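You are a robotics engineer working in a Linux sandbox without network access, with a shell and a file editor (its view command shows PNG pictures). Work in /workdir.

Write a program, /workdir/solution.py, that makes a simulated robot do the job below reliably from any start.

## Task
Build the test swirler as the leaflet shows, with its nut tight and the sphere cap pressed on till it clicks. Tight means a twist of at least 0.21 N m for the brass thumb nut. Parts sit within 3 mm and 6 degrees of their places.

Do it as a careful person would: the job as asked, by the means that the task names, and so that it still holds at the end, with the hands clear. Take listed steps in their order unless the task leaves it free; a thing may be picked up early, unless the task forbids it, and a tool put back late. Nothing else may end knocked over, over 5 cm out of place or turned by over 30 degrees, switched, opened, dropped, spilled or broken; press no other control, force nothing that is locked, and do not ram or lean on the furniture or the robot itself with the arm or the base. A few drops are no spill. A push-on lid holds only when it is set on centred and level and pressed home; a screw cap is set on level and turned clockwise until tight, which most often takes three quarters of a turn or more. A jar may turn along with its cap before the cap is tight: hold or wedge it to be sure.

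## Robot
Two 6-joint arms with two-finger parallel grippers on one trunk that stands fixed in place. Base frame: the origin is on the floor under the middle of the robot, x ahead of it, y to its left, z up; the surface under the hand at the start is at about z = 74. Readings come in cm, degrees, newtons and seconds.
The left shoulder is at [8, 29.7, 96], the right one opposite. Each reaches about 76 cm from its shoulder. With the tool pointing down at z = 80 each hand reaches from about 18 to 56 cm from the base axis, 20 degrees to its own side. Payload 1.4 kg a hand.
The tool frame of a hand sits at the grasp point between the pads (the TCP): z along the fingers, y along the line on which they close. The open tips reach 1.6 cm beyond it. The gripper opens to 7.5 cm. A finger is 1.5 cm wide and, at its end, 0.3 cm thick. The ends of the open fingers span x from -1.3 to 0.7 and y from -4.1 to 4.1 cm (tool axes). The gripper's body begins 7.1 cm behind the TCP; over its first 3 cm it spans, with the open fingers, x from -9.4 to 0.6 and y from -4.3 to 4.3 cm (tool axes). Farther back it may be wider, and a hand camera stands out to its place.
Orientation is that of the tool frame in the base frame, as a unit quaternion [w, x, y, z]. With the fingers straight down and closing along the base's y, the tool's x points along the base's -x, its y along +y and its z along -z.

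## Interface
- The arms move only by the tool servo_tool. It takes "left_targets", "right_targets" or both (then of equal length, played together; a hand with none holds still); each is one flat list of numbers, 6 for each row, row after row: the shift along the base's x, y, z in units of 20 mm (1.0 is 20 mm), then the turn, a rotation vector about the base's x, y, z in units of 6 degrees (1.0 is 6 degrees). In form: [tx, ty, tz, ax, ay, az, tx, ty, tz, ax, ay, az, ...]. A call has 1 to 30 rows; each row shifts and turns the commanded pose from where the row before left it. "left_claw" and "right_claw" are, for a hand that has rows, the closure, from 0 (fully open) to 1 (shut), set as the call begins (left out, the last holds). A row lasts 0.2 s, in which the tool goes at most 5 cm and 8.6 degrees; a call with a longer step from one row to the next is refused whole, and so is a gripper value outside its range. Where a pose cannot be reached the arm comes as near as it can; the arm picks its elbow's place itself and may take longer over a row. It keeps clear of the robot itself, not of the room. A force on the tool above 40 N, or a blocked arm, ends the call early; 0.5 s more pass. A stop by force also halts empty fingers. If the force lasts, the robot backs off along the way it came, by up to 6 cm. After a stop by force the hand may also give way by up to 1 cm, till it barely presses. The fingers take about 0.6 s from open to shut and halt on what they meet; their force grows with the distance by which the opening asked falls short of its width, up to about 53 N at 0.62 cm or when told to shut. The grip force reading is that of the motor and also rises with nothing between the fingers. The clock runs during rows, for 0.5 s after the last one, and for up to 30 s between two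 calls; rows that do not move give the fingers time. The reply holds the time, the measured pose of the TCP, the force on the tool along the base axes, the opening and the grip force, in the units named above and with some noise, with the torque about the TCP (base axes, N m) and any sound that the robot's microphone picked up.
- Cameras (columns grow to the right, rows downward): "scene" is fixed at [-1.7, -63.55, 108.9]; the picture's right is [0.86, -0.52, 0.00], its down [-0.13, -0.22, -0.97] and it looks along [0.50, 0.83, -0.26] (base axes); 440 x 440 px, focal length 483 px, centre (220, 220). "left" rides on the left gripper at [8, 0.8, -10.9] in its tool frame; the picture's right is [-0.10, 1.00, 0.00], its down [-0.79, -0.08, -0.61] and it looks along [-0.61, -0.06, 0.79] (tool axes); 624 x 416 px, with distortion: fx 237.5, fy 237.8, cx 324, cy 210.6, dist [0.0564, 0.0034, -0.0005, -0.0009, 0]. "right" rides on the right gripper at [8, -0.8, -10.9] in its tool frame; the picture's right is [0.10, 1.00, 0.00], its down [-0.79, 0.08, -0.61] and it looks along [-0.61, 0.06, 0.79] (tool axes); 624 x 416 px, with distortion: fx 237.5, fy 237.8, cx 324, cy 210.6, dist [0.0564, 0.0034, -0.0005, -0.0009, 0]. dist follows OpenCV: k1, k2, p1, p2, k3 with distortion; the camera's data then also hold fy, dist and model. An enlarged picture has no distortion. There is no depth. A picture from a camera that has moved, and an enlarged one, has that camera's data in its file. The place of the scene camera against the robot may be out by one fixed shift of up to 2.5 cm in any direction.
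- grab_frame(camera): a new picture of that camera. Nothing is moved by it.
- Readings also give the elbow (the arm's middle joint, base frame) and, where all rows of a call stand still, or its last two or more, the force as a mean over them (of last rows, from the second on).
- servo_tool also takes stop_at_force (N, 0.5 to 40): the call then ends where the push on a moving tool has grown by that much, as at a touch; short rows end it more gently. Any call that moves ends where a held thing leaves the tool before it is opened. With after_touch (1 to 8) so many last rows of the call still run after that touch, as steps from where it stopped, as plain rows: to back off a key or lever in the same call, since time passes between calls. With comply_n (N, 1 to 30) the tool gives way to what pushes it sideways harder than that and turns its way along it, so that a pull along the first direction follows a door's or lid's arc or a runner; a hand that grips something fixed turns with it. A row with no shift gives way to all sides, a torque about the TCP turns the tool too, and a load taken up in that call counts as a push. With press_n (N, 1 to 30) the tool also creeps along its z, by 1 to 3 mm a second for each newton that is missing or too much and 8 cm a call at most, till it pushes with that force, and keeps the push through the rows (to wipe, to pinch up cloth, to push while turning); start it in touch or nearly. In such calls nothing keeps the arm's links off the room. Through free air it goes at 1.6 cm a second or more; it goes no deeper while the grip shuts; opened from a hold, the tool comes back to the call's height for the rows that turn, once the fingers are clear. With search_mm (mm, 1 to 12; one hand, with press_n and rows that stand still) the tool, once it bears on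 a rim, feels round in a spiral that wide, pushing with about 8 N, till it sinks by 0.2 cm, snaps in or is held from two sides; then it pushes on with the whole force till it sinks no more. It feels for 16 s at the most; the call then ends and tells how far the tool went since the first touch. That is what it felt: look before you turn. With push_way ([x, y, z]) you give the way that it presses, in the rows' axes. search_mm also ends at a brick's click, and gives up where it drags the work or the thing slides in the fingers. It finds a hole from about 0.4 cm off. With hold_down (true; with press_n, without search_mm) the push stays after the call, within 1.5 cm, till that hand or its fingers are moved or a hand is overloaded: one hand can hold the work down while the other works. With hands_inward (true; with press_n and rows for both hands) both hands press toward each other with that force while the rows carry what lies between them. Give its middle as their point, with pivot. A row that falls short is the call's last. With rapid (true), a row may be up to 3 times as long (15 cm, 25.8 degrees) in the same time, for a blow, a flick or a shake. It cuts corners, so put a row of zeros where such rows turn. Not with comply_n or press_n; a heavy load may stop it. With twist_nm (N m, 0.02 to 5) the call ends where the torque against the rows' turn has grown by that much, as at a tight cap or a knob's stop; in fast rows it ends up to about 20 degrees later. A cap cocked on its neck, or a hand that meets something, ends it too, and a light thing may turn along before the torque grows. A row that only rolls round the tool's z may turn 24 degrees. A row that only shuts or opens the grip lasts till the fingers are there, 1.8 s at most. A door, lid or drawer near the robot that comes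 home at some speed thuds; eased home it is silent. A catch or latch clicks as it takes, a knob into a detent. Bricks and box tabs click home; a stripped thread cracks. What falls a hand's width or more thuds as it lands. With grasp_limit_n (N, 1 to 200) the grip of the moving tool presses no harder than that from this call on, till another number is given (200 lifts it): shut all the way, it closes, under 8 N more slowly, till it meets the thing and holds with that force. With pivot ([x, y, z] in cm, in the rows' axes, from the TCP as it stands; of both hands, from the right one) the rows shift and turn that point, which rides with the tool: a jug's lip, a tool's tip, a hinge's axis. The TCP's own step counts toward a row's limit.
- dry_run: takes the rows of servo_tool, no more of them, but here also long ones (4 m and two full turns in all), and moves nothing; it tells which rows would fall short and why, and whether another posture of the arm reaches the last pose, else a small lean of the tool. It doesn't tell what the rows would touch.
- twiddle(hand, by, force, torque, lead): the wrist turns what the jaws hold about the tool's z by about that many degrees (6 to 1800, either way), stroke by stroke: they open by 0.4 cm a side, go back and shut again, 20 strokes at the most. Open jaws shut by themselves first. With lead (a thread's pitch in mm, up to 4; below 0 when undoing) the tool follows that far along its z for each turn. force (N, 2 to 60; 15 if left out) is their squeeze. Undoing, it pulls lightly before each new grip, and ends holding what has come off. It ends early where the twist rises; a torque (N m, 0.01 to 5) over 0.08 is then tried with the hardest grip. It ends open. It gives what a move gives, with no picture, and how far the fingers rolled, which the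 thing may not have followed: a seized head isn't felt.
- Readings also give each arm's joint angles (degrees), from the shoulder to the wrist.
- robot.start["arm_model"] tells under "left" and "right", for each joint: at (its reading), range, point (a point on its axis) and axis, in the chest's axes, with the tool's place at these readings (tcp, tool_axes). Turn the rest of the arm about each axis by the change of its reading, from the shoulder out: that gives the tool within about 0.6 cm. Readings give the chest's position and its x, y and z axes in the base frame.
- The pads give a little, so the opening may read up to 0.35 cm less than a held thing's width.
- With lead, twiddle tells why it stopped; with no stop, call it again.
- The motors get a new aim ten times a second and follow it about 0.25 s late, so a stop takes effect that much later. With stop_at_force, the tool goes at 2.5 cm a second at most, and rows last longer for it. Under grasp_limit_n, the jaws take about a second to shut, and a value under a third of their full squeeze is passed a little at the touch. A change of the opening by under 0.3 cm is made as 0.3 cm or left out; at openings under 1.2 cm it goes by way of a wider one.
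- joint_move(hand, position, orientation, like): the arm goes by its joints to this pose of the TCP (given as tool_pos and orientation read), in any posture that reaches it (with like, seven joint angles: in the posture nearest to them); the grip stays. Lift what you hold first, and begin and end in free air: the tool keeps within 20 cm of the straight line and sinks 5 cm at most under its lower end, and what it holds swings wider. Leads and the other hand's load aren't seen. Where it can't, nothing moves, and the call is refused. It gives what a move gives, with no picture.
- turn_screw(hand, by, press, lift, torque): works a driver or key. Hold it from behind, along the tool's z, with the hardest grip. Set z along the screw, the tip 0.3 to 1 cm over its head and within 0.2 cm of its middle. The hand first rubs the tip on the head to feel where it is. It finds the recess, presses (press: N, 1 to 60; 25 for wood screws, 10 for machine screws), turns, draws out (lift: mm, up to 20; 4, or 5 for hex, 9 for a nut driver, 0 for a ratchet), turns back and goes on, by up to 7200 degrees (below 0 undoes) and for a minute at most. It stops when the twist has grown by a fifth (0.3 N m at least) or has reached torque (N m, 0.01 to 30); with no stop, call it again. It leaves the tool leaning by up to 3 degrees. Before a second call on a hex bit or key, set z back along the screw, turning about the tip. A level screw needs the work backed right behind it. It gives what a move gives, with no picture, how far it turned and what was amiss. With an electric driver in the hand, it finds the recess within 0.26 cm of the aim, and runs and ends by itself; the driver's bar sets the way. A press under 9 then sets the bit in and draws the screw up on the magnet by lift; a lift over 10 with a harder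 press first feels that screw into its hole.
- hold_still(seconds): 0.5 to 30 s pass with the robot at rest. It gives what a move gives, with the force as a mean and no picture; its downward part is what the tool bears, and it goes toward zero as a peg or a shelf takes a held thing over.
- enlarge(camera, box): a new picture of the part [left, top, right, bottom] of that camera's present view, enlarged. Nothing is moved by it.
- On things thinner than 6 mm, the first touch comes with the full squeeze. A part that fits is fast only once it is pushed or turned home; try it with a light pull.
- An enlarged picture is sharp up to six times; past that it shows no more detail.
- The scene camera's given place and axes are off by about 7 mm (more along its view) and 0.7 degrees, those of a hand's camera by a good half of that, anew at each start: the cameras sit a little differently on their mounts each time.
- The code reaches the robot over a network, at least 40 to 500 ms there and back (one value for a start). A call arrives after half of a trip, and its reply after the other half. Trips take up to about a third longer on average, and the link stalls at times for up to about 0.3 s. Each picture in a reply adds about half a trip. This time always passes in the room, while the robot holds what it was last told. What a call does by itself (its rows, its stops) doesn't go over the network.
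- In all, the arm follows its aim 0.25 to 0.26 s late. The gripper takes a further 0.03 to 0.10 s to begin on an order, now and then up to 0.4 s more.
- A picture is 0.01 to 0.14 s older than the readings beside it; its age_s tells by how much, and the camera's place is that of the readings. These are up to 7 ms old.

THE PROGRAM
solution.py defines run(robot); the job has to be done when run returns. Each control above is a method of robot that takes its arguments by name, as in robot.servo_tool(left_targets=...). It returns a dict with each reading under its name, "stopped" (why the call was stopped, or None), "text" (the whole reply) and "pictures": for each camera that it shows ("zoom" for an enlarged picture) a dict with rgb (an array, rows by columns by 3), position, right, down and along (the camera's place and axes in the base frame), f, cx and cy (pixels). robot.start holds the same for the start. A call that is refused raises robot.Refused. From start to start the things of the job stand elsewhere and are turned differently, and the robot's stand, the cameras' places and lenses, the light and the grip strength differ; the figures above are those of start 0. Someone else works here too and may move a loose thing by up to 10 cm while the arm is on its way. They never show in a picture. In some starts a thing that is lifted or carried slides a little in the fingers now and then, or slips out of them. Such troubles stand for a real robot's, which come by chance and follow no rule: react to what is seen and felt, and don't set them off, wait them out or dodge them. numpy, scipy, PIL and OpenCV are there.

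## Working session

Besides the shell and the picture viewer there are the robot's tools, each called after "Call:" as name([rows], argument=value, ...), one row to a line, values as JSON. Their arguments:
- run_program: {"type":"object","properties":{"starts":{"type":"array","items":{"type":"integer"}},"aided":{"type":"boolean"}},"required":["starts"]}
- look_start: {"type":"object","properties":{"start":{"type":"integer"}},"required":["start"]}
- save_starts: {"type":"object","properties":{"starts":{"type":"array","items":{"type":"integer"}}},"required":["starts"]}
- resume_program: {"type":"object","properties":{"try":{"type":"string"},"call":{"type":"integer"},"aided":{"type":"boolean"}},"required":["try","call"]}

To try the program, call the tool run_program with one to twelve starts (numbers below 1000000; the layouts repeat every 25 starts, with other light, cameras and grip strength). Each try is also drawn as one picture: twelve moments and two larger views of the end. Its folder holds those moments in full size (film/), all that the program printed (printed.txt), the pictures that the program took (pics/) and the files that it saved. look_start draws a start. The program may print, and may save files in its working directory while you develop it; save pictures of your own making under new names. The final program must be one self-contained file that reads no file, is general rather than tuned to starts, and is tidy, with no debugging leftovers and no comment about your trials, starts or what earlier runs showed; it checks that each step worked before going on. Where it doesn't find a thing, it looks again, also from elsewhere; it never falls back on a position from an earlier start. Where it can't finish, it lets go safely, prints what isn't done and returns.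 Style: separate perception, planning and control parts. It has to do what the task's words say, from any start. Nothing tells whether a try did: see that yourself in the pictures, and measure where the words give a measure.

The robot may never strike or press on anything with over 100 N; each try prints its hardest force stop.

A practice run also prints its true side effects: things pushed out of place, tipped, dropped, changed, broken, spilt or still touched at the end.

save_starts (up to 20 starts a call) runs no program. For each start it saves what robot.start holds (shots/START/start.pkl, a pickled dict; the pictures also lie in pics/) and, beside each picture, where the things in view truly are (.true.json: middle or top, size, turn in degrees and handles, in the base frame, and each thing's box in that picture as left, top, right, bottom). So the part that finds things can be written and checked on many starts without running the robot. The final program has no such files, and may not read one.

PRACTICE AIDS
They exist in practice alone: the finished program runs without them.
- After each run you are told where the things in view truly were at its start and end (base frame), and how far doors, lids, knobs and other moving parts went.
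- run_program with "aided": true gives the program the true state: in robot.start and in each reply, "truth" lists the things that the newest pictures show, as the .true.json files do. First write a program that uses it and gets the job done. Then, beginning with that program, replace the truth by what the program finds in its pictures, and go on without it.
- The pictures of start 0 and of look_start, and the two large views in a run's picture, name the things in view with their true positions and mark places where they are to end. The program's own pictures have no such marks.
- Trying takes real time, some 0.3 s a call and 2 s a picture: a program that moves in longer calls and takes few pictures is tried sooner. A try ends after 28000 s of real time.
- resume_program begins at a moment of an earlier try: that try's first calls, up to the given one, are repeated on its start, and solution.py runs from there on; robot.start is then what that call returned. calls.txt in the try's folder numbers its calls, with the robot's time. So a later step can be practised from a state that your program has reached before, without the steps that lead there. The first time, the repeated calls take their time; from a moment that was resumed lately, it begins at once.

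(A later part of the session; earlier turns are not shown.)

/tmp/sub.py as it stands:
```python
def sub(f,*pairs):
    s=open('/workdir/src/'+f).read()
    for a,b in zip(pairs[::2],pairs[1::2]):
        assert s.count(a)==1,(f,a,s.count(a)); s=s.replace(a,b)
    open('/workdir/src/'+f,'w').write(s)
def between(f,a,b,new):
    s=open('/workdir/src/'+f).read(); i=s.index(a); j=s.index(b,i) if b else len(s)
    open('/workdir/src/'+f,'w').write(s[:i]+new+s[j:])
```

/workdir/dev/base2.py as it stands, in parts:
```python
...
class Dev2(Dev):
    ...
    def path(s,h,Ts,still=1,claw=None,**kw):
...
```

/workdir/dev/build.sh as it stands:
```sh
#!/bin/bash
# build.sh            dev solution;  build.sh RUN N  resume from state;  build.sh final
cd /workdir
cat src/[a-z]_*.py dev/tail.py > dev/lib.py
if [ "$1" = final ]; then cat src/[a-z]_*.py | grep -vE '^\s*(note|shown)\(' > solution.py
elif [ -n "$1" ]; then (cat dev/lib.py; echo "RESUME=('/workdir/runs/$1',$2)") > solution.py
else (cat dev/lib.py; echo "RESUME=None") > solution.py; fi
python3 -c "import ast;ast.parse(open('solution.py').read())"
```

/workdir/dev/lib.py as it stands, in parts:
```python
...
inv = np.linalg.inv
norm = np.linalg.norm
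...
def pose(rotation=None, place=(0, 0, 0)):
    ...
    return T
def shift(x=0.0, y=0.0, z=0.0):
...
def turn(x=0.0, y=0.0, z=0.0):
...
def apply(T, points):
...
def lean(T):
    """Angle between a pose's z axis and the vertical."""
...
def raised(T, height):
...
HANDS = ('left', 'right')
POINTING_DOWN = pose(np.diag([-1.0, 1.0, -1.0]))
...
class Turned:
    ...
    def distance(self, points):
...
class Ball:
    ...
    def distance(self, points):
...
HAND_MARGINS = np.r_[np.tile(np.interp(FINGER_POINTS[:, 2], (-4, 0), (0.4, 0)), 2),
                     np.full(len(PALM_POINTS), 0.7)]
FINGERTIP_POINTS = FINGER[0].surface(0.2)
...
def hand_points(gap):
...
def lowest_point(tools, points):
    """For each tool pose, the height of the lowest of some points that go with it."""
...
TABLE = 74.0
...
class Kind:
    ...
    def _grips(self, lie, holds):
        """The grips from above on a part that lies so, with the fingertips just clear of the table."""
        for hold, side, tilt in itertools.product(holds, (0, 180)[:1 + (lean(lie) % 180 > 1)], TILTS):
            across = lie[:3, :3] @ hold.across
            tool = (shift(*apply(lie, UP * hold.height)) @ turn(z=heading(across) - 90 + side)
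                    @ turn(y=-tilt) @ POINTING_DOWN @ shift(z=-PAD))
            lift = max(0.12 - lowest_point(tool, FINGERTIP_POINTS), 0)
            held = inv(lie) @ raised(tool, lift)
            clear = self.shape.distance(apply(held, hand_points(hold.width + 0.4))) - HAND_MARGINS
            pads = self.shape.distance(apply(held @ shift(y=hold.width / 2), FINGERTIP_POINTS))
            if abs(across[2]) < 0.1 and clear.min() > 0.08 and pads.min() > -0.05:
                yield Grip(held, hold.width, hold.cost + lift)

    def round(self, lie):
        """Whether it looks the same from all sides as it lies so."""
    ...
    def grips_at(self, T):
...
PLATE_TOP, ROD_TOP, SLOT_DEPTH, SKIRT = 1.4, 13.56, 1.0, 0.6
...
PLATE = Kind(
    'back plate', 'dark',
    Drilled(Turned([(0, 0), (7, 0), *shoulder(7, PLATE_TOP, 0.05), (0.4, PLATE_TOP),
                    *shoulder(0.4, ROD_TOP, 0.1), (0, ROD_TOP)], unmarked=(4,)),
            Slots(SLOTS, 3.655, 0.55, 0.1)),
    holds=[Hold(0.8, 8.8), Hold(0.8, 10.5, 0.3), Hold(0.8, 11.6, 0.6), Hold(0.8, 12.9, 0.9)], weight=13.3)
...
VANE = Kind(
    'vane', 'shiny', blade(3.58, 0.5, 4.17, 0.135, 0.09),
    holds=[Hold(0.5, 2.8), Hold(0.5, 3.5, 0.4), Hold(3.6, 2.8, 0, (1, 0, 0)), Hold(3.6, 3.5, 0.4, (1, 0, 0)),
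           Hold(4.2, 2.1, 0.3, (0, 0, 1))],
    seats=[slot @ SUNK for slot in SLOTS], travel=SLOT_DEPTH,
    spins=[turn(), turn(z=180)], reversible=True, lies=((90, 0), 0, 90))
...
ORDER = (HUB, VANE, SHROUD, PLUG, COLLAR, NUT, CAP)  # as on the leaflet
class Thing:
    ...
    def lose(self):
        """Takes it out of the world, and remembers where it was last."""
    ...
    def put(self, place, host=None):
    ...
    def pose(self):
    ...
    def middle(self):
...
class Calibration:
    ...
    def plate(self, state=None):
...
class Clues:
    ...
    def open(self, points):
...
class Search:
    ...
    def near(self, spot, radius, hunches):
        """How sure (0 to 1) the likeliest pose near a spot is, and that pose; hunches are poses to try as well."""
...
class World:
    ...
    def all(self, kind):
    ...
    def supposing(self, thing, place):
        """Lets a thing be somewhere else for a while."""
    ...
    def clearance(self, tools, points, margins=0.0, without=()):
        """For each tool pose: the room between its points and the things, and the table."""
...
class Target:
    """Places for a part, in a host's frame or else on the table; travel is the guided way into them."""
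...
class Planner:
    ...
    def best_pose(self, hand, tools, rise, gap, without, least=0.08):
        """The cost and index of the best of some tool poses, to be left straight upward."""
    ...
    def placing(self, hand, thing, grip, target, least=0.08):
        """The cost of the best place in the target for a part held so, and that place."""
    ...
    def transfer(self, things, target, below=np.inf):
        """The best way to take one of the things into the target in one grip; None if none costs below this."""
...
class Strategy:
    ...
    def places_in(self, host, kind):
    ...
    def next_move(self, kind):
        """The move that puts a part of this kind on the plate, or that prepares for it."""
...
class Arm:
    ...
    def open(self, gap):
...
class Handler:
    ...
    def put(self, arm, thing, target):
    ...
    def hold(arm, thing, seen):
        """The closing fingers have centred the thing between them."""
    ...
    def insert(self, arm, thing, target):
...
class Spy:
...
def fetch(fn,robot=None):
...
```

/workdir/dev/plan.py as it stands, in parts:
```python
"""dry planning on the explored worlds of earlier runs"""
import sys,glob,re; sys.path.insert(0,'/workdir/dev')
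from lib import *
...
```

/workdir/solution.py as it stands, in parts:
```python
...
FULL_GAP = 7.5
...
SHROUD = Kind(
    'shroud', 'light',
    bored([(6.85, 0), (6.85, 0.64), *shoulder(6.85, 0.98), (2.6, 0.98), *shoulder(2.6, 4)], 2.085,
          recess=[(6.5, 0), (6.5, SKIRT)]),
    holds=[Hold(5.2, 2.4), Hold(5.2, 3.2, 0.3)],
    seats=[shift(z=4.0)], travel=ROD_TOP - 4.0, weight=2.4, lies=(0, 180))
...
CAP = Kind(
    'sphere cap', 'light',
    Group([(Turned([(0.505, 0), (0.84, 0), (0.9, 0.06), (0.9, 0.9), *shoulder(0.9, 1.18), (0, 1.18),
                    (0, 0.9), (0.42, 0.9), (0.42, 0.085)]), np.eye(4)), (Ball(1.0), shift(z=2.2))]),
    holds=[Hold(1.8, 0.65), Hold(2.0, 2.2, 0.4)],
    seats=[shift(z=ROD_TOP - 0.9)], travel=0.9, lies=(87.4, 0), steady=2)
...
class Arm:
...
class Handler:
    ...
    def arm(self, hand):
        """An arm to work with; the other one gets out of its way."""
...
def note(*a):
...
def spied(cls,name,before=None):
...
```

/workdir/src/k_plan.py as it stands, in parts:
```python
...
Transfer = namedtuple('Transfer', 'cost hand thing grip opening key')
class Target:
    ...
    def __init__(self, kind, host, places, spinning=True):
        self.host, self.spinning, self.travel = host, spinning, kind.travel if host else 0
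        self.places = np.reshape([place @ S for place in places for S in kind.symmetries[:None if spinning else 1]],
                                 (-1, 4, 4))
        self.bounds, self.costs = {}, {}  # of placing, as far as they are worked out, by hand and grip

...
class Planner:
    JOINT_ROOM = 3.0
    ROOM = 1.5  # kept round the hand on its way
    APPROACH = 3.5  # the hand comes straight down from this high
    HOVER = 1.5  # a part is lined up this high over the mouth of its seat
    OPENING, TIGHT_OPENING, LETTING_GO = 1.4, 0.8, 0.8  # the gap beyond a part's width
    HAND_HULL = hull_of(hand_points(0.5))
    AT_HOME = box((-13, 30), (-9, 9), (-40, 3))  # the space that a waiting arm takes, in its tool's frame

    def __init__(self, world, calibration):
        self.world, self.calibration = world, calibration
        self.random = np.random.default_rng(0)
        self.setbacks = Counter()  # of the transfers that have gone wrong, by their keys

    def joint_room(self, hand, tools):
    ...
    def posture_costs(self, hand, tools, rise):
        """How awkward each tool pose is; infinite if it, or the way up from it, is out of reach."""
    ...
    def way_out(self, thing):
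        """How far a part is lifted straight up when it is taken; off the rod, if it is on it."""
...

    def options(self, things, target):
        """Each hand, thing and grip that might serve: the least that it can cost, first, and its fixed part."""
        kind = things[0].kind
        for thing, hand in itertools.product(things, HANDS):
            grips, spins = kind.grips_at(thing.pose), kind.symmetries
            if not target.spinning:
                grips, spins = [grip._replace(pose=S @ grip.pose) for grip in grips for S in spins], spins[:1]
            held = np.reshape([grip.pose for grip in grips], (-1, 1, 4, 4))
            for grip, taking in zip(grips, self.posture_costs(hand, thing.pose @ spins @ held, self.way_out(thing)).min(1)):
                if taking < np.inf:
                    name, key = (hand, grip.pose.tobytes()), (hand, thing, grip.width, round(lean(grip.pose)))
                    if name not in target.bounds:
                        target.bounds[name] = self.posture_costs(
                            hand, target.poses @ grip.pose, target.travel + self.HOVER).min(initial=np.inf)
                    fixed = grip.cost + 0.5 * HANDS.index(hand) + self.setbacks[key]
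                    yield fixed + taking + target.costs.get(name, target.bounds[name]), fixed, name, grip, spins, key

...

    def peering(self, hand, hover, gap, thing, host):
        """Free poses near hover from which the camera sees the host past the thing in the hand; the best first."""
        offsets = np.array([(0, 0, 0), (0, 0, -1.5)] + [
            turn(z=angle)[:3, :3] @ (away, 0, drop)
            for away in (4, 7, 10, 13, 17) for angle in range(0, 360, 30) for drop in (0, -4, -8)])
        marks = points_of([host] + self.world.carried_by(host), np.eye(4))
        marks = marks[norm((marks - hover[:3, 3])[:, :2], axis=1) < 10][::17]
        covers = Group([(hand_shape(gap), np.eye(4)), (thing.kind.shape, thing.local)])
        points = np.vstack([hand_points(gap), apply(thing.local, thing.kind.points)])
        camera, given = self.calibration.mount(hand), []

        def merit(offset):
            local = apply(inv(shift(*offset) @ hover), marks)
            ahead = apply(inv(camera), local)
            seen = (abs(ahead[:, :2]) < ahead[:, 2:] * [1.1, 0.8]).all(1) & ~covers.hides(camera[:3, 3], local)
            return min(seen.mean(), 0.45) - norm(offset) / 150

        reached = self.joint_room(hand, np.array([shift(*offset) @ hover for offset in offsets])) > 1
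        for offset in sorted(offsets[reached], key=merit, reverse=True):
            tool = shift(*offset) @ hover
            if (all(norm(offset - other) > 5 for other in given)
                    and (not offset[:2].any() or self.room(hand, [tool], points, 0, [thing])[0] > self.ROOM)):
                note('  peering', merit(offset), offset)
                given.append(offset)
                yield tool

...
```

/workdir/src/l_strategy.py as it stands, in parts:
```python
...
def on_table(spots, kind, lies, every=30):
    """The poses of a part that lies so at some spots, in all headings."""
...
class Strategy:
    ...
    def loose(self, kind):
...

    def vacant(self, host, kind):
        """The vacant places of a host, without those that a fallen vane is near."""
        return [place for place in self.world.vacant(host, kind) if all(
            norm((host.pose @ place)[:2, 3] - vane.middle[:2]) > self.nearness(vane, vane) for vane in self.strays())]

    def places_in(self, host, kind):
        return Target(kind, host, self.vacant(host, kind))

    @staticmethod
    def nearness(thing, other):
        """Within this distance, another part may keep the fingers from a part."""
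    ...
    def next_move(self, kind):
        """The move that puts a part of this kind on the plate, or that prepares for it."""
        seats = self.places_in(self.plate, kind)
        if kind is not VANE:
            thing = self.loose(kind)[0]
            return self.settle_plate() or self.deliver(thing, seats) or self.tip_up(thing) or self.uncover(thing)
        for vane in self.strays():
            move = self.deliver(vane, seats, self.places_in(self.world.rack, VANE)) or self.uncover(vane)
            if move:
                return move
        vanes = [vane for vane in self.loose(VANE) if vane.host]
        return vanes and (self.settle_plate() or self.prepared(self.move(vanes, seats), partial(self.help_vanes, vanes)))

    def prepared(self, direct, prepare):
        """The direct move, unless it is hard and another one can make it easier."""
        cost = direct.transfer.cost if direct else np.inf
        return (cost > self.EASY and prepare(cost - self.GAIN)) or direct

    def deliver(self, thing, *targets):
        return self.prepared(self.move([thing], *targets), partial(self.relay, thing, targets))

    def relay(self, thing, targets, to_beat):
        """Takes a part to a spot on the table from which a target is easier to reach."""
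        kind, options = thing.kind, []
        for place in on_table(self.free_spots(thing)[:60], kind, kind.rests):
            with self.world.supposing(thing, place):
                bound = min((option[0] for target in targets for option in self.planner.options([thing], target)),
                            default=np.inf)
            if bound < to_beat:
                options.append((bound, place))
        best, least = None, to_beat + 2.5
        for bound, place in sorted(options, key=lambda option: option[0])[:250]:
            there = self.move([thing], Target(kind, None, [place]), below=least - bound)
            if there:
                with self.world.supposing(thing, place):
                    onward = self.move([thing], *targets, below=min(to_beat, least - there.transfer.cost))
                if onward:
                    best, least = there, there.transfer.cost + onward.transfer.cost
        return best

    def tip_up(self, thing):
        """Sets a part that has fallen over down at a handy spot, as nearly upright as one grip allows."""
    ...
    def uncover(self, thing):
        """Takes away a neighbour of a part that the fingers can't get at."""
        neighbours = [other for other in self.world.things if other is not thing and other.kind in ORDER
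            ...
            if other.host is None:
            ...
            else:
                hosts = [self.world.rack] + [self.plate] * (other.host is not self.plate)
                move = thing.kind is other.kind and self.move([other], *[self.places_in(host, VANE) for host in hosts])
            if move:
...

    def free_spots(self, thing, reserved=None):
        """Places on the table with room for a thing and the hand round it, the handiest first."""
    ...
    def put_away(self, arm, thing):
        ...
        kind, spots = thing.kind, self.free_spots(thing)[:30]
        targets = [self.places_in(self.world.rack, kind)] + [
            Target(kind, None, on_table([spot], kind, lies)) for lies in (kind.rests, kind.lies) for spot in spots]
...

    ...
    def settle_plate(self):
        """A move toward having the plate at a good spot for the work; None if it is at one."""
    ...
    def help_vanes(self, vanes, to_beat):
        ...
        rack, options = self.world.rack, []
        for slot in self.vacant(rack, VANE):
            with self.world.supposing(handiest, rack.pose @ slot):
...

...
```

```bash
cd /workdir && pkill -f stray.py; cat > /tmp/flat.py <<'E'
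import sys; sys.path.insert(0,'/workdir/dev')
from plan import *
s,x,y=int(sys.argv[1]),float(sys.argv[2]),float(sys.argv[3])
j=fetch('/tmp/pre_%d_ane.pkl'%s,Spy(type('R',(),dict(start={},Refused=KeyError))())); W=j.world; S=j.strategy; P=j.handler.planner
vs=W.all(VANE)
for v,seat in zip(vs[1:],VANE.seats): v.put(W.plate.pose@seat,W.plate)
th=vs[0]
for a in range(0,180,30):
    th.put(shift(x,y,TABLE+PLATE_TOP)@turn(z=a)@VANE.lies[0]); out=[]
    for hand in HANDS:
        for g in VANE.grips_at(th.pose):
            c,i=P.best_pose(hand,th.pose@VANE.symmetries@g.pose,3.5,g.width+.8,[th])
            if c<9: out.append('%s%.1f/%.0f:%.1f'%(hand[0],g.width,lean(VANE.lies[0]@g.pose@POINTING_DOWN),c))
    t0=time.time(); m=S.next_move(VANE)
    print(a,len(out),' '.join(out[:14]),'|',m and (round(m.transfer.cost,1),m.target.host),'%.0fs'%(time.time()-t0),flush=True)
th.lose()
for name,t in (('seat',S.places_in(W.plate,VANE)),('rack',S.places_in(W.rack,VANE))):
    print(name,[(h[0],g.width,round(lean(VANE.lies[0]@g.pose@POINTING_DOWN)),round(c,1)) for h in HANDS for g in VANE.grips[0] for c in [P.placing(h,th,g,t)[0]] if c<9])
E
python3 /tmp/flat.py 4 47 34 > /tmp/f1.txt & python3 /tmp/flat.py 7 50 26; wait; cat /tmp/f1.txt
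```

```text
0 41 l3.6/0:1.4 l3.6/15:1.8 l3.6/15:1.7 l3.6/25:2.0 l3.6/25:1.9 l3.6/35:2.2 l3.6/42:2.6 l3.6/48:3.2 l3.6/0:1.4 l3.6/15:1.8 l3.6/15:1.7 l3.6/25:2.0 l3.6/25:1.9 l3.6/35:2.3 | [] 26s
30 30 l3.6/0:1.3 l3.6/15:1.7 l3.6/15:2.3 l3.6/25:1.9 l3.6/0:1.3 l3.6/15:1.7 l3.6/15:1.8 l3.6/25:2.7 l3.6/0:1.3 l3.6/15:1.6 l3.6/15:2.4 l3.6/25:1.9 l3.6/35:2.1 l3.6/42:2.2 | [] 25s
60 36 l3.6/0:1.2 l3.6/15:1.6 l3.6/25:1.8 l3.6/35:2.0 l3.6/42:2.1 l3.6/48:2.2 l3.6/0:1.3 l3.6/15:1.6 l3.6/25:1.8 l3.6/35:2.0 l3.6/42:2.1 l3.6/48:2.2 l3.6/0:1.2 l3.6/15:1.6 | [] 26s
90 40 l3.6/0:1.2 l3.6/15:1.5 l3.6/25:1.7 l3.6/35:1.9 l3.6/42:2.0 l3.6/48:2.1 l3.6/0:1.2 l3.6/15:1.5 l3.6/25:1.7 l3.6/35:1.9 l3.6/42:2.0 l3.6/48:2.1 l3.6/0:1.2 l3.6/15:1.5 | [] 23s
120 33 l3.6/0:1.3 l3.6/15:1.6 l3.6/25:1.8 l3.6/35:2.0 l3.6/42:2.1 l3.6/48:2.2 l3.6/0:1.3 l3.6/15:1.6 l3.6/25:1.8 l3.6/35:2.0 l3.6/42:2.1 l3.6/48:2.2 l3.6/0:1.3 l3.6/15:1.6 | [] 25s
150 37 l3.6/0:1.3 l3.6/15:1.7 l3.6/15:1.6 l3.6/25:1.9 l3.6/25:2.1 l3.6/35:2.1 l3.6/0:1.4 l3.6/15:1.7 l3.6/15:1.6 l3.6/25:1.9 l3.6/25:2.3 l3.6/35:2.1 l3.6/0:1.3 l3.6/15:1.7 | [] 29s
seat []
rack [('l', 3.6, 35, np.float64(1.3)), ('l', 3.6, 35, np.float64(1.3))]
0 39 l3.6/0:1.4 l3.6/15:1.7 l3.6/15:1.7 l3.6/25:1.9 l3.6/25:1.9 l3.6/35:2.2 l3.6/35:2.1 l3.6/0:1.4 l3.6/15:1.7 l3.6/15:1.8 l3.6/25:2.0 l3.6/25:1.9 l3.6/35:2.2 l3.6/35:2.1 | (np.float64(4.2), <lib.Thing object at 0x7f08927f0190>) 24s
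30 30 l3.6/0:1.4 l3.6/15:2.5 l3.6/15:1.7 l3.6/25:2.0 l3.6/0:1.4 l3.6/15:2.7 l3.6/15:1.7 l3.6/25:1.8 l3.6/0:1.4 l3.6/15:2.5 l3.6/15:1.6 l3.6/25:2.2 l3.6/0:1.4 l3.6/15:2.8 | [] 33s
60 40 l3.6/0:1.3 l3.6/15:1.6 l3.6/15:2.1 l3.6/25:1.8 l3.6/35:2.0 l3.6/42:2.1 l3.6/48:2.3 l3.6/0:1.3 l3.6/15:1.6 l3.6/15:1.8 l3.6/25:1.8 l3.6/35:2.0 l3.6/42:2.1 l3.6/48:2.3 | [] 25s
90 40 l3.6/0:1.2 l3.6/15:1.5 l3.6/25:1.7 l3.6/35:1.9 l3.6/42:2.0 l3.6/48:2.2 l3.6/0:1.2 l3.6/15:1.5 l3.6/15:2.3 l3.6/25:1.7 l3.6/35:1.9 l3.6/42:2.0 l3.6/48:2.2 l3.6/0:1.2 | [] 24s
120 35 l3.6/0:1.2 l3.6/15:1.5 l3.6/15:2.5 l3.6/25:1.7 l3.6/35:1.9 l3.6/42:2.1 l3.6/48:2.2 l3.6/0:1.2 l3.6/15:1.5 l3.6/15:2.0 l3.6/25:1.7 l3.6/35:1.9 l3.6/42:2.1 l3.6/48:2.2 | [] 23s
150 39 l3.6/0:1.3 l3.6/15:1.6 l3.6/25:1.8 l3.6/25:3.0 l3.6/35:2.0 l3.6/35:3.0 l3.6/42:2.2 l3.6/48:2.3 l3.6/0:1.3 l3.6/15:1.6 l3.6/25:1.8 l3.6/35:2.0 l3.6/42:2.2 l3.6/0:1.4 | (np.float64(5.1), <lib.Thing object at 0x7f08927f0190>) 26s
seat []
rack [('l', 3.6, 35, np.float64(1.3)), ('l', 3.6, 35, np.float64(1.3))]
```

```bash
cd /workdir && python3 - <<'E'
import sys; sys.path.insert(0,'/tmp')
from sub import *
between('k_plan.py','    def options(self','    def peering(self','''    def placing_cost(self, hand, thing, grip, target):
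        name = hand, grip.pose.tobytes()
        if name not in target.costs:
            target.costs[name] = self.placing(hand, thing, grip, target)[0]
        return target.costs[name]

    def options(self, things, target):
        """Each hand, thing and grip that might serve: the least that it can cost, first, and its fixed part."""
        kind, bounds = things[0].kind, {}
        for thing, hand in itertools.product(things, HANDS):
            grips, spins = kind.grips_at(thing.pose), kind.symmetries
            if not target.spinning:
                grips, spins = [grip._replace(pose=S @ grip.pose) for grip in grips for S in spins], spins[:1]
            tools = thing.pose @ spins @ np.reshape([grip.pose for grip in grips], (-1, 1, 4, 4))
            for grip, taking in zip(grips, self.posture_costs(hand, tools, self.way_out(thing)).min(1)):
                if taking < np.inf:
                    name, key = (hand, grip.pose.tobytes()), (hand, thing, grip.width, round(lean(grip.pose)))
                    if name not in bounds:
                        bounds[name] = self.posture_costs(
                            hand, target.poses @ grip.pose, target.travel + self.HOVER).min(initial=np.inf)
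                    fixed = grip.cost + self.HAND_COSTS[hand] + self.setbacks[key]
                    yield fixed + taking + bounds[name], fixed, grip, spins, key

    def transfer(self, things, target, below=np.inf):
        """The best way to take one of the things into the target in one grip; None if none costs below this."""
        best = None
        for least, fixed, grip, spins, key in sorted(self.options(things, target), key=lambda option: option[0]):
            hand, thing = key[:2]
            if least >= below:
                break
            for opening in (self.OPENING, self.TIGHT_OPENING):
                cost = fixed + self.placing_cost(hand, thing, grip, target) + 2 * (self.OPENING - opening)
                if cost < below:
                    taking, i = self.best_pose(hand, thing.pose @ spins @ grip.pose, self.way_out(thing),
                                               grip.width + opening, [thing])
                    if cost + taking < below:
                        below = cost + taking
                        best = Transfer(below, hand, thing, grip._replace(pose=spins[i] @ grip.pose), opening, key)
        return best

    def prospects(self, thing, places, target):
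        """For a part that lies alike at each of some places: the least that a transfer into the target costs."""
        costs = np.full(len(places), np.inf)
        for hand, grip in itertools.product(HANDS, thing.kind.grips_at(places[0])):
            fixed = grip.cost + self.HAND_COSTS[hand] + self.placing_cost(hand, thing, grip, target)
            if fixed < np.inf:
                tools = np.array(places)[:, None] @ thing.kind.symmetries @ grip.pose
                costs = np.minimum(costs, fixed + self.posture_costs(hand, tools, self.APPROACH).min(1))
        return costs

''')
sub('k_plan.py',"        self.bounds, self.costs = {}, {}  # of placing, as far as they are worked out, by hand and grip",
"        self.costs = {}  # of placing, as far as they are worked out, by hand and grip",
"    HAND_HULL = ","    HAND_COSTS = {'left': 0.0, 'right': 0.5}\n    HAND_HULL = ")
between('l_strategy.py','        kind, options = thing.kind, []','        best, least = None, to_beat','''        kind, spots, options = thing.kind, self.free_spots(thing)[:60], []
        for lie in kind.rests:
            places = on_table(spots, kind, [lie])
            bounds = np.min([self.planner.prospects(thing, places, target) for target in targets], 0)
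            options += [(bound, place) for bound, place in zip(bounds, places) if bound < to_beat]
''')
E
dev/build.sh; python3 /tmp/flat.py 4 47 34 | cut -d'|' -f2 > /tmp/f1.txt & python3 /tmp/flat.py 7 50 26 | cut -d'|' -f2; wait; cat /tmp/f1.txt
```

```text
 [] 33s
 [] 29s
 [] 29s
 [] 29s
 [] 28s
 [] 35s
seat []
rack [('l', 3.6, 35, np.float64(1.3)), ('l', 3.6, 35, np.float64(1.3))]
 (np.float64(4.2), <lib.Thing object at 0x7f69b0d7c190>) 39s
 [] 45s
 [] 37s
 [] 34s
 [] 39s
 (np.float64(5.1), <lib.Thing object at 0x7f69b0d7c190>) 34s
seat []
rack [('l', 3.6, 35, np.float64(1.3)), ('l', 3.6, 35, np.float64(1.3))]
```

```bash
cd /workdir && python3 - <<'E'
import sys; sys.path.insert(0,'/tmp')
from sub import *
sub('l_strategy.py',
'''    def vacant(self, host, kind):
        """The vacant places of a host, without those that a fallen vane is near."""
        return [place for place in self.world.vacant(host, kind) if all(
            norm((host.pose @ place)[:2, 3] - vane.middle[:2]) > self.nearness(vane, vane) for vane in self.strays())]

    def places_in(self, host, kind):
        return Target(kind, host, self.vacant(host, kind))
''','''    def vacant(self, host, thing):
        """The places of a host that are vacant for a thing, without those that another, fallen vane is near."""
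        strays = [vane for vane in self.strays() if vane is not thing]
        return [place for place in self.world.vacant(host, thing.kind) if all(
            norm((host.pose @ place)[:2, 3] - vane.middle[:2]) > self.nearness(vane, vane) for vane in strays)]

    def places_in(self, host, thing):
        return Target(thing.kind, host, self.vacant(host, thing))
''',
"[self.places_in(host, VANE) for host in hosts]","[self.places_in(host, other) for host in hosts]",
"self.places_in(self.world.rack, kind)] + [","self.places_in(self.world.rack, thing)] + [",
"self.vacant(rack, VANE)","self.vacant(rack, handiest)")
between('l_strategy.py',"        seats = self.places_in(self.plate, kind)","    def prepared(self",'''        if kind is not VANE:
            thing = self.loose(kind)[0]
            return (self.settle_plate() or self.deliver(thing, self.plate)
                    or self.tip_up(thing) or self.uncover(thing))
        for vane in self.strays():
            move = self.deliver(vane, self.plate, self.world.rack) or self.uncover(vane)
            if move:
                return move
        vanes = [vane for vane in self.loose(VANE) if vane.host]
        return vanes and (self.settle_plate() or self.prepared(
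            self.move(vanes, self.places_in(self.plate, vanes[0])), partial(self.help_vanes, vanes)))

''')
sub('l_strategy.py','''    def deliver(self, thing, *targets):
''','''    def deliver(self, thing, *hosts):
        targets = [self.places_in(host, thing) for host in hosts]
''')
E
sed -i 's/S.places_in(W.plate,VANE)/S.places_in(W.plate,th)/; s/S.places_in(W.rack,VANE)/S.places_in(W.rack,th)/' /tmp/flat.py
dev/build.sh; python3 /tmp/flat.py 4 47 34 | cut -d'|' -f2 > /tmp/f1.txt & python3 /tmp/flat.py 7 50 26 | cut -d'|' -f2; wait; cat /tmp/f1.txt; sed -n 60,100p dev/exp2.py
```

```text
 [] 37s
 [] 30s
 [] 30s
 [] 30s
 [] 29s
 [] 34s
seat []
rack [('l', 3.6, 35, np.float64(1.3)), ('l', 3.6, 35, np.float64(1.3))]
 (np.float64(4.2), <lib.Thing object at 0x7f2224c9c190>) 39s
 [] 45s
 [] 38s
 [] 40s
 [] 38s
 (np.float64(5.1), <lib.Thing object at 0x7f2224c9c190>) 36s
seat []
rack [('l', 3.6, 35, np.float64(1.3)), ('l', 3.6, 35, np.float64(1.3))]
        others=[t.middle for t in W.all(kind) if not t.missing]+[np.zeros(3)]
        mine=[t for t in truth if word in t['name'] and norm(np.array(others)-t['centre'],axis=1).min()>.6]
        mine.sort(key=lambda t:norm(at-t['centre']))
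        note('* DROP',kind.name,'from',origin,'at',at,'->',[(t['centre'],t['yaw'],t['tilt']) for t in mine])
        keep(dict(job=job,thing=th,at=at,pics=pics,truth=mine,all=list(truth)),'drop%02d.pkl'%count); count+=1
        th.put(from_truth(mine[0],kind) if mine else shift(x=-500)); fallen.append(th)
      except Trouble as t:
        job.take_stock(t)
def plain_run(robot):
    job=Job(robot)
    (exp_feel if START in (3,9,10,11) else exp_drop)(job)
    job.withdraw()
```

```bash
cd /workdir && cat > /tmp/flat2.py <<'E'
exec(open('/tmp/flat.py').read().split("for a in range")[0])
th.put(shift(x,y,TABLE+PLATE_TOP)@turn(z=30)@VANE.lies[0])
t=S.places_in(W.rack,th); spots=S.free_spots(th); print(len(spots),len(t.places))
places=on_table(spots[:60],VANE,VANE.rests); b=P.prospects(th,places,t); print('finite',np.isfinite(b).sum(),b.min())
for i in np.argsort(b)[:12]:
    if b[i]==np.inf: break
    there=S.move([th],Target(VANE,None,[places[i]]))
    with W.supposing(th,places[i]):
        on=S.move([th],t)
        gs=[g for g in VANE.grips[0] if P.placing_cost('left',th,g,t)<9]
        tools=np.concatenate([places[i]@VANE.symmetries@g.pose for g in gs]); ok=np.isfinite(P.posture_costs('left',tools,3.5))
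        cl=W.clearance(tools[ok],hand_points(4.4),HAND_MARGINS,[th])
    print(round(b[i],1),places[i][:2,3],there and round(there.transfer.cost,1),on and round(on.transfer.cost,1),cl)
E
python3 /tmp/flat2.py 7 50 26
```

```text
54 36
finite 194 2.7291471041184696
2.7 [33.77 31.02] 1.9 None (array([-1.2, -1.2]), array([0.06, 0.06]))
2.7 [30.23 28.98] 1.9 None (array([-1.2, -1.2]), array([0.06, 0.06]))
2.8 [33.77 26.02] 2.1 None (array([ 1.76, -1.07,  2.3 , -1.07]), array([0.06, 0.06, 0.06, 0.06]))
2.8 [30.23 23.98] 2.1 None (array([-1.07,  1.76, -1.07,  2.3 ]), array([0.06, 0.06, 0.06, 0.06]))
2.8 [30.23 31.02] 1.9 None (array([-1.07, -1.07]), array([0.06, 0.06]))
2.8 [33.77 28.98] 1.9 None (array([-1.07, -1.07]), array([0.06, 0.06]))
2.8 [35.02 38.77] None None (array([  1.19, -13.7 ,   1.19, -14.2 ]), array([0.06, 0.06, 0.06, 0.06]))
2.8 [32.98 35.23] None None (array([-13.7 ,   1.19, -14.2 ,   1.19]), array([0.06, 0.06, 0.06, 0.06]))
2.8 [30.23 18.98] 2.6 None (array([-1.07,  1.1 , -1.07,  1.65]), array([0.06, 0.06, 0.06, 0.06]))
2.8 [33.77 21.02] 2.6 None (array([ 1.1 , -1.07,  1.65, -1.07]), array([0.06, 0.06, 0.06, 0.06]))
2.8 [33.02 18.23] 2.9 None (array([ 0.63, -1.08,  1.05, -1.08]), array([0.06, 0.06, 0.06, 0.06]))
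2.8 [30.98 21.77] 2.9 None (array([-1.08,  0.63, -1.08,  1.05]), array([0.06, 0.06, 0.06, 0.06]))
```

```bash
cd /workdir && cat > /tmp/gl.py <<'E'
import sys; sys.path.insert(0,'/workdir/dev')
from lib import *
for k in (PLATE,*ORDER):
    for lie,gs in zip(k.lies,k.grips):
        d={}
        for g in gs:
            T=lie@g.pose; low=(apply(T,hand_points(g.width+.8))[:,2]-HAND_MARGINS).min()
            tilt=round(np.degrees(np.arctan2(T[2,0],-T[2,2])))
            if low>.08: d.setdefault(g.width,set()).add(tilt)
        print(k.name[-5:],'L%.0f'%lean(lie),len(gs),' '.join('%.1f:%s'%(w,','.join(map(str,sorted(t)))) for w,t in d.items()))
E
python3 /tmp/gl.py > /tmp/g0.txt; python3 - <<'E'
import sys; sys.path.insert(0,'/tmp')
from sub import *
sub('e_kit.py',
'''            lift = max(0.12 - lowest_point(tool, FINGERTIP_POINTS), 0)
            held = inv(lie) @ raised(tool, lift)
            clear = self.shape.distance(apply(held, hand_points(hold.width + 0.4))) - HAND_MARGINS
''','''            hand = hand_points(hold.width + 0.4)
            lift = max(0.12 - (apply(tool, hand)[:, 2] - HAND_MARGINS).min(), 0)
            held = inv(lie) @ raised(tool, lift)
            clear = self.shape.distance(apply(held, hand)) - HAND_MARGINS
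''',"and pads.min() > -0.05:","and -0.05 < pads.min() < 0.1 and lift < 0.7:",
"with the fingertips just clear of the table","with the hand just clear of the table")
E
dev/build.sh;  python3 /tmp/gl.py > /tmp/g1.txt; cat /tmp/g0.txt; diff /tmp/g0.txt /tmp/g1.txt | grep '>'
```

```text
plate L0 30 0.8:-55,-48,-42,-35,-25,-15,0,15,25,35
hub L0 40 2.0:-55,-48,-42,-35,-25,-15,0,15,25,35 4.4:-48,-42,-35,-25,-15,0,15,25
hub L104 61 2.0:-48,-42,-35,-25,-15,0,15,25,35 4.4:-48,-42,-35,-25,-15,0,15,25,35
hub L180 12 4.4:-55,-48,-42,-35,-25,-15,0,15,25,35
vane L90 60 3.6:-48,-42,-35,-25,-15,0,15,25 4.2:-48,-42,-35,-25,-15,0,15,25
vane L0 40 0.5:-55,-48,-42,-35,-25,-15,0,15,25,35 3.6:-55,-48,-42,-35,-25,-15,0,15,25,35
vane L90 48 0.5:-48,-42,-35,-25,-15,0,15,25,35 4.2:-48,-42,-35,-25,-15,0,15,25,35
hroud L0 20 5.2:-55,-48,-42,-35,-25,-15,0,15,25,35
hroud L180 0 
 plug L0 21 2.2:-48,-42,-35,-25,-15,0,15,25,35 5.2:-48,-42,-35,-25,-15,0,15,25
 plug L141 20 5.2:-48,-42,-35,-25,-15,0,15,25,35
 plug L180 10 5.2:-48,-42,-35,-25,-15,0,15,25,35
ollar L0 20 2.2:-48,-42,-35,-25,-15,0,15,25,35
ollar L90 40 2.2:-48,-42,-35,-25,-15,0,15,25,35
nut L0 20 3.0:-48,-42,-35,-25,-15,0,15,25,35
nut L90 40 3.0:-48,-42,-35,-25,-15,0,15,25,35
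nut L180 20 3.0:-48,-42,-35,-25,-15,0,15,25
e cap L87 37 1.8:-48,-42,-35,-25,-15,0,15,25 2.0:-48,-42,-35,-25,-15,0,15,25,35
e cap L0 10 2.0:-48,-42,-35,-25,-15,0,15,25,35
> hub L0 32 2.0:-55,-48,-42,-35,-25,-15,0,15,25,35 4.4:0,15
> hub L104 56 2.0:-48,-42,-35,-25,-15,0,15,25,35 4.4:-48,-42,-35,-25,-15,0,15,25,35
> hub L180 11 2.0:35 4.4:-55,-48,-42,-35,-25,-15,0,15,25,35
> vane L90 24 3.6:-15,0,15,25 4.2:-15,0,15,25
> vane L90 44 0.5:-48,-42,-35,-25,-15,0,15,25,35 4.2:-48,-42,-35,-25,-15,0,15,25,35
>  plug L0 19 2.2:-48,-42,-35,-25,-15,0,15,25,35 5.2:-48,-42,-35,-25,-15,0,15,25,35
>  plug L141 18 5.2:-48,-42,-35,-25,-15,0,15,25,35
>  plug L180 9 5.2:-48,-42,-35,-25,-15,0,15,25,35
> ollar L0 18 2.2:-48,-42,-35,-25,-15,0,15,25,35
> ollar L90 36 2.2:-48,-42,-35,-25,-15,0,15,25,35
> nut L0 18 3.0:-48,-42,-35,-25,-15,0,15,25,35
> nut L90 36 3.0:-48,-42,-35,-25,-15,0,15,25,35
> nut L180 14 3.0:-48,-42,-35,-25,-15,0,15,25,35
> e cap L87 33 1.8:-48,-42,-35,-25,-15,0,15,25,35 2.0:-48,-42,-35,-25,-15,0,15,25,35
> e cap L0 9 2.0:-48,-42,-35,-25,-15,0,15,25,35
```

```bash
cd /workdir && sed -i 's/ < 0.1 and lift < 0.7:/ < 0.1:/' src/e_kit.py && dev/build.sh;  python3 /tmp/gl.py > /tmp/g1.txt; diff /tmp/g0.txt /tmp/g1.txt | grep '>'; python3 /tmp/flat.py 4 47 34 | cut -d'|' -f2 > /tmp/f1.txt & python3 /tmp/flat.py 7 50 26 | cut -d'|' -f2; wait; cat /tmp/f1.txt
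```

```text
> hub L0 39 2.0:-55,-48,-42,-35,-25,-15,0,15,25,35 4.4:-48,-42,-35,-25,-15,0,15,25,35
> hub L104 58 2.0:-48,-42,-35,-25,-15,0,15,25,35 4.4:-55,-48,-42,-35,-25,-15,0,15,25,35
> hub L180 12 2.0:35 4.4:-55,-48,-42,-35,-25,-15,0,15,25,35
> vane L90 54 3.6:-48,-42,-35,-25,-15,0,15,25,35 4.2:-48,-42,-35,-25,-15,0,15,25,35
> vane L90 50 0.5:-55,-48,-42,-35,-25,-15,0,15,25,35 4.2:-55,-48,-42,-35,-25,-15,0,15,25,35
>  plug L0 21 2.2:-55,-48,-42,-35,-25,-15,0,15,25,35 5.2:-48,-42,-35,-25,-15,0,15,25,35
>  plug L141 20 5.2:-55,-48,-42,-35,-25,-15,0,15,25,35
>  plug L180 9 5.2:-48,-42,-35,-25,-15,0,15,25,35
> ollar L0 18 2.2:-48,-42,-35,-25,-15,0,15,25,35
> ollar L90 36 2.2:-48,-42,-35,-25,-15,0,15,25,35
> nut L0 18 3.0:-48,-42,-35,-25,-15,0,15,25,35
> nut L90 36 3.0:-48,-42,-35,-25,-15,0,15,25,35
> nut L180 18 3.0:-48,-42,-35,-25,-15,0,15,25,35
> e cap L87 33 1.8:-48,-42,-35,-25,-15,0,15,25,35 2.0:-48,-42,-35,-25,-15,0,15,25,35
> e cap L0 10 2.0:-55,-48,-42,-35,-25,-15,0,15,25,35
 (np.float64(2.1), None) 14s
 (np.float64(2.0), None) 11s
 (np.float64(1.9), None) 9s
 (np.float64(1.9), None) 8s
 (np.float64(1.9), None) 8s
 (np.float64(2.0), None) 11s
seat []
rack [('l', 3.6, 35, np.float64(1.3)), ('l', 3.6, 35, np.float64(1.3))]
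 (np.float64(1.9), None) 14s
 (np.float64(1.9), None) 16s
 (np.float64(1.8), None) 10s
 (np.float64(1.7), None) 9s
 (np.float64(1.7), None) 10s
 (np.float64(1.8), None) 13s
seat []
rack [('l', 3.6, 35, np.float64(1.3)), ('l', 3.6, 35, np.float64(1.3))]
```

```bash
cd /workdir && cat > dev/drops.py <<'E'

START=int(os.getcwd().split('start')[-1]); RNG=np.random.default_rng(START); ARMED=[0,0]
def _put(h,arm,thing,target):
    ARMED[0]=thing.kind is not PLATE and ARMED[1]<3 and RNG.uniform()<{VANE:.12,SHROUD:.12,CAP:.15}.get(thing.kind,.3)
spied(Handler,'put',_put)
_follow=Arm.follow
def follow(arm,tools,*a,**k):
    if ARMED[0] and arm.grasp and len(tools)>3:
        ARMED[0]=0; ARMED[1]+=1; n=RNG.integers(1,len(tools)); _follow(arm,tools[:n],rest=0); tools=tools[n:]
        note('* DROP at',arm.pose[:3,3])
        for claw in (max(1-(arm.gap+.8)/FULL_GAP,0),1): arm.robot.servo_tool(**{arm.hand+'_targets':[0]*24,arm.hand+'_claw':claw})
    return _follow(arm,tools,*a,**k)
Arm.follow=follow
E
rm -f /tmp/pre_*; dev/build.sh; cat dev/drops.py >> solution.py; cp -r src bak/src_031
```

```text
(no output)
```

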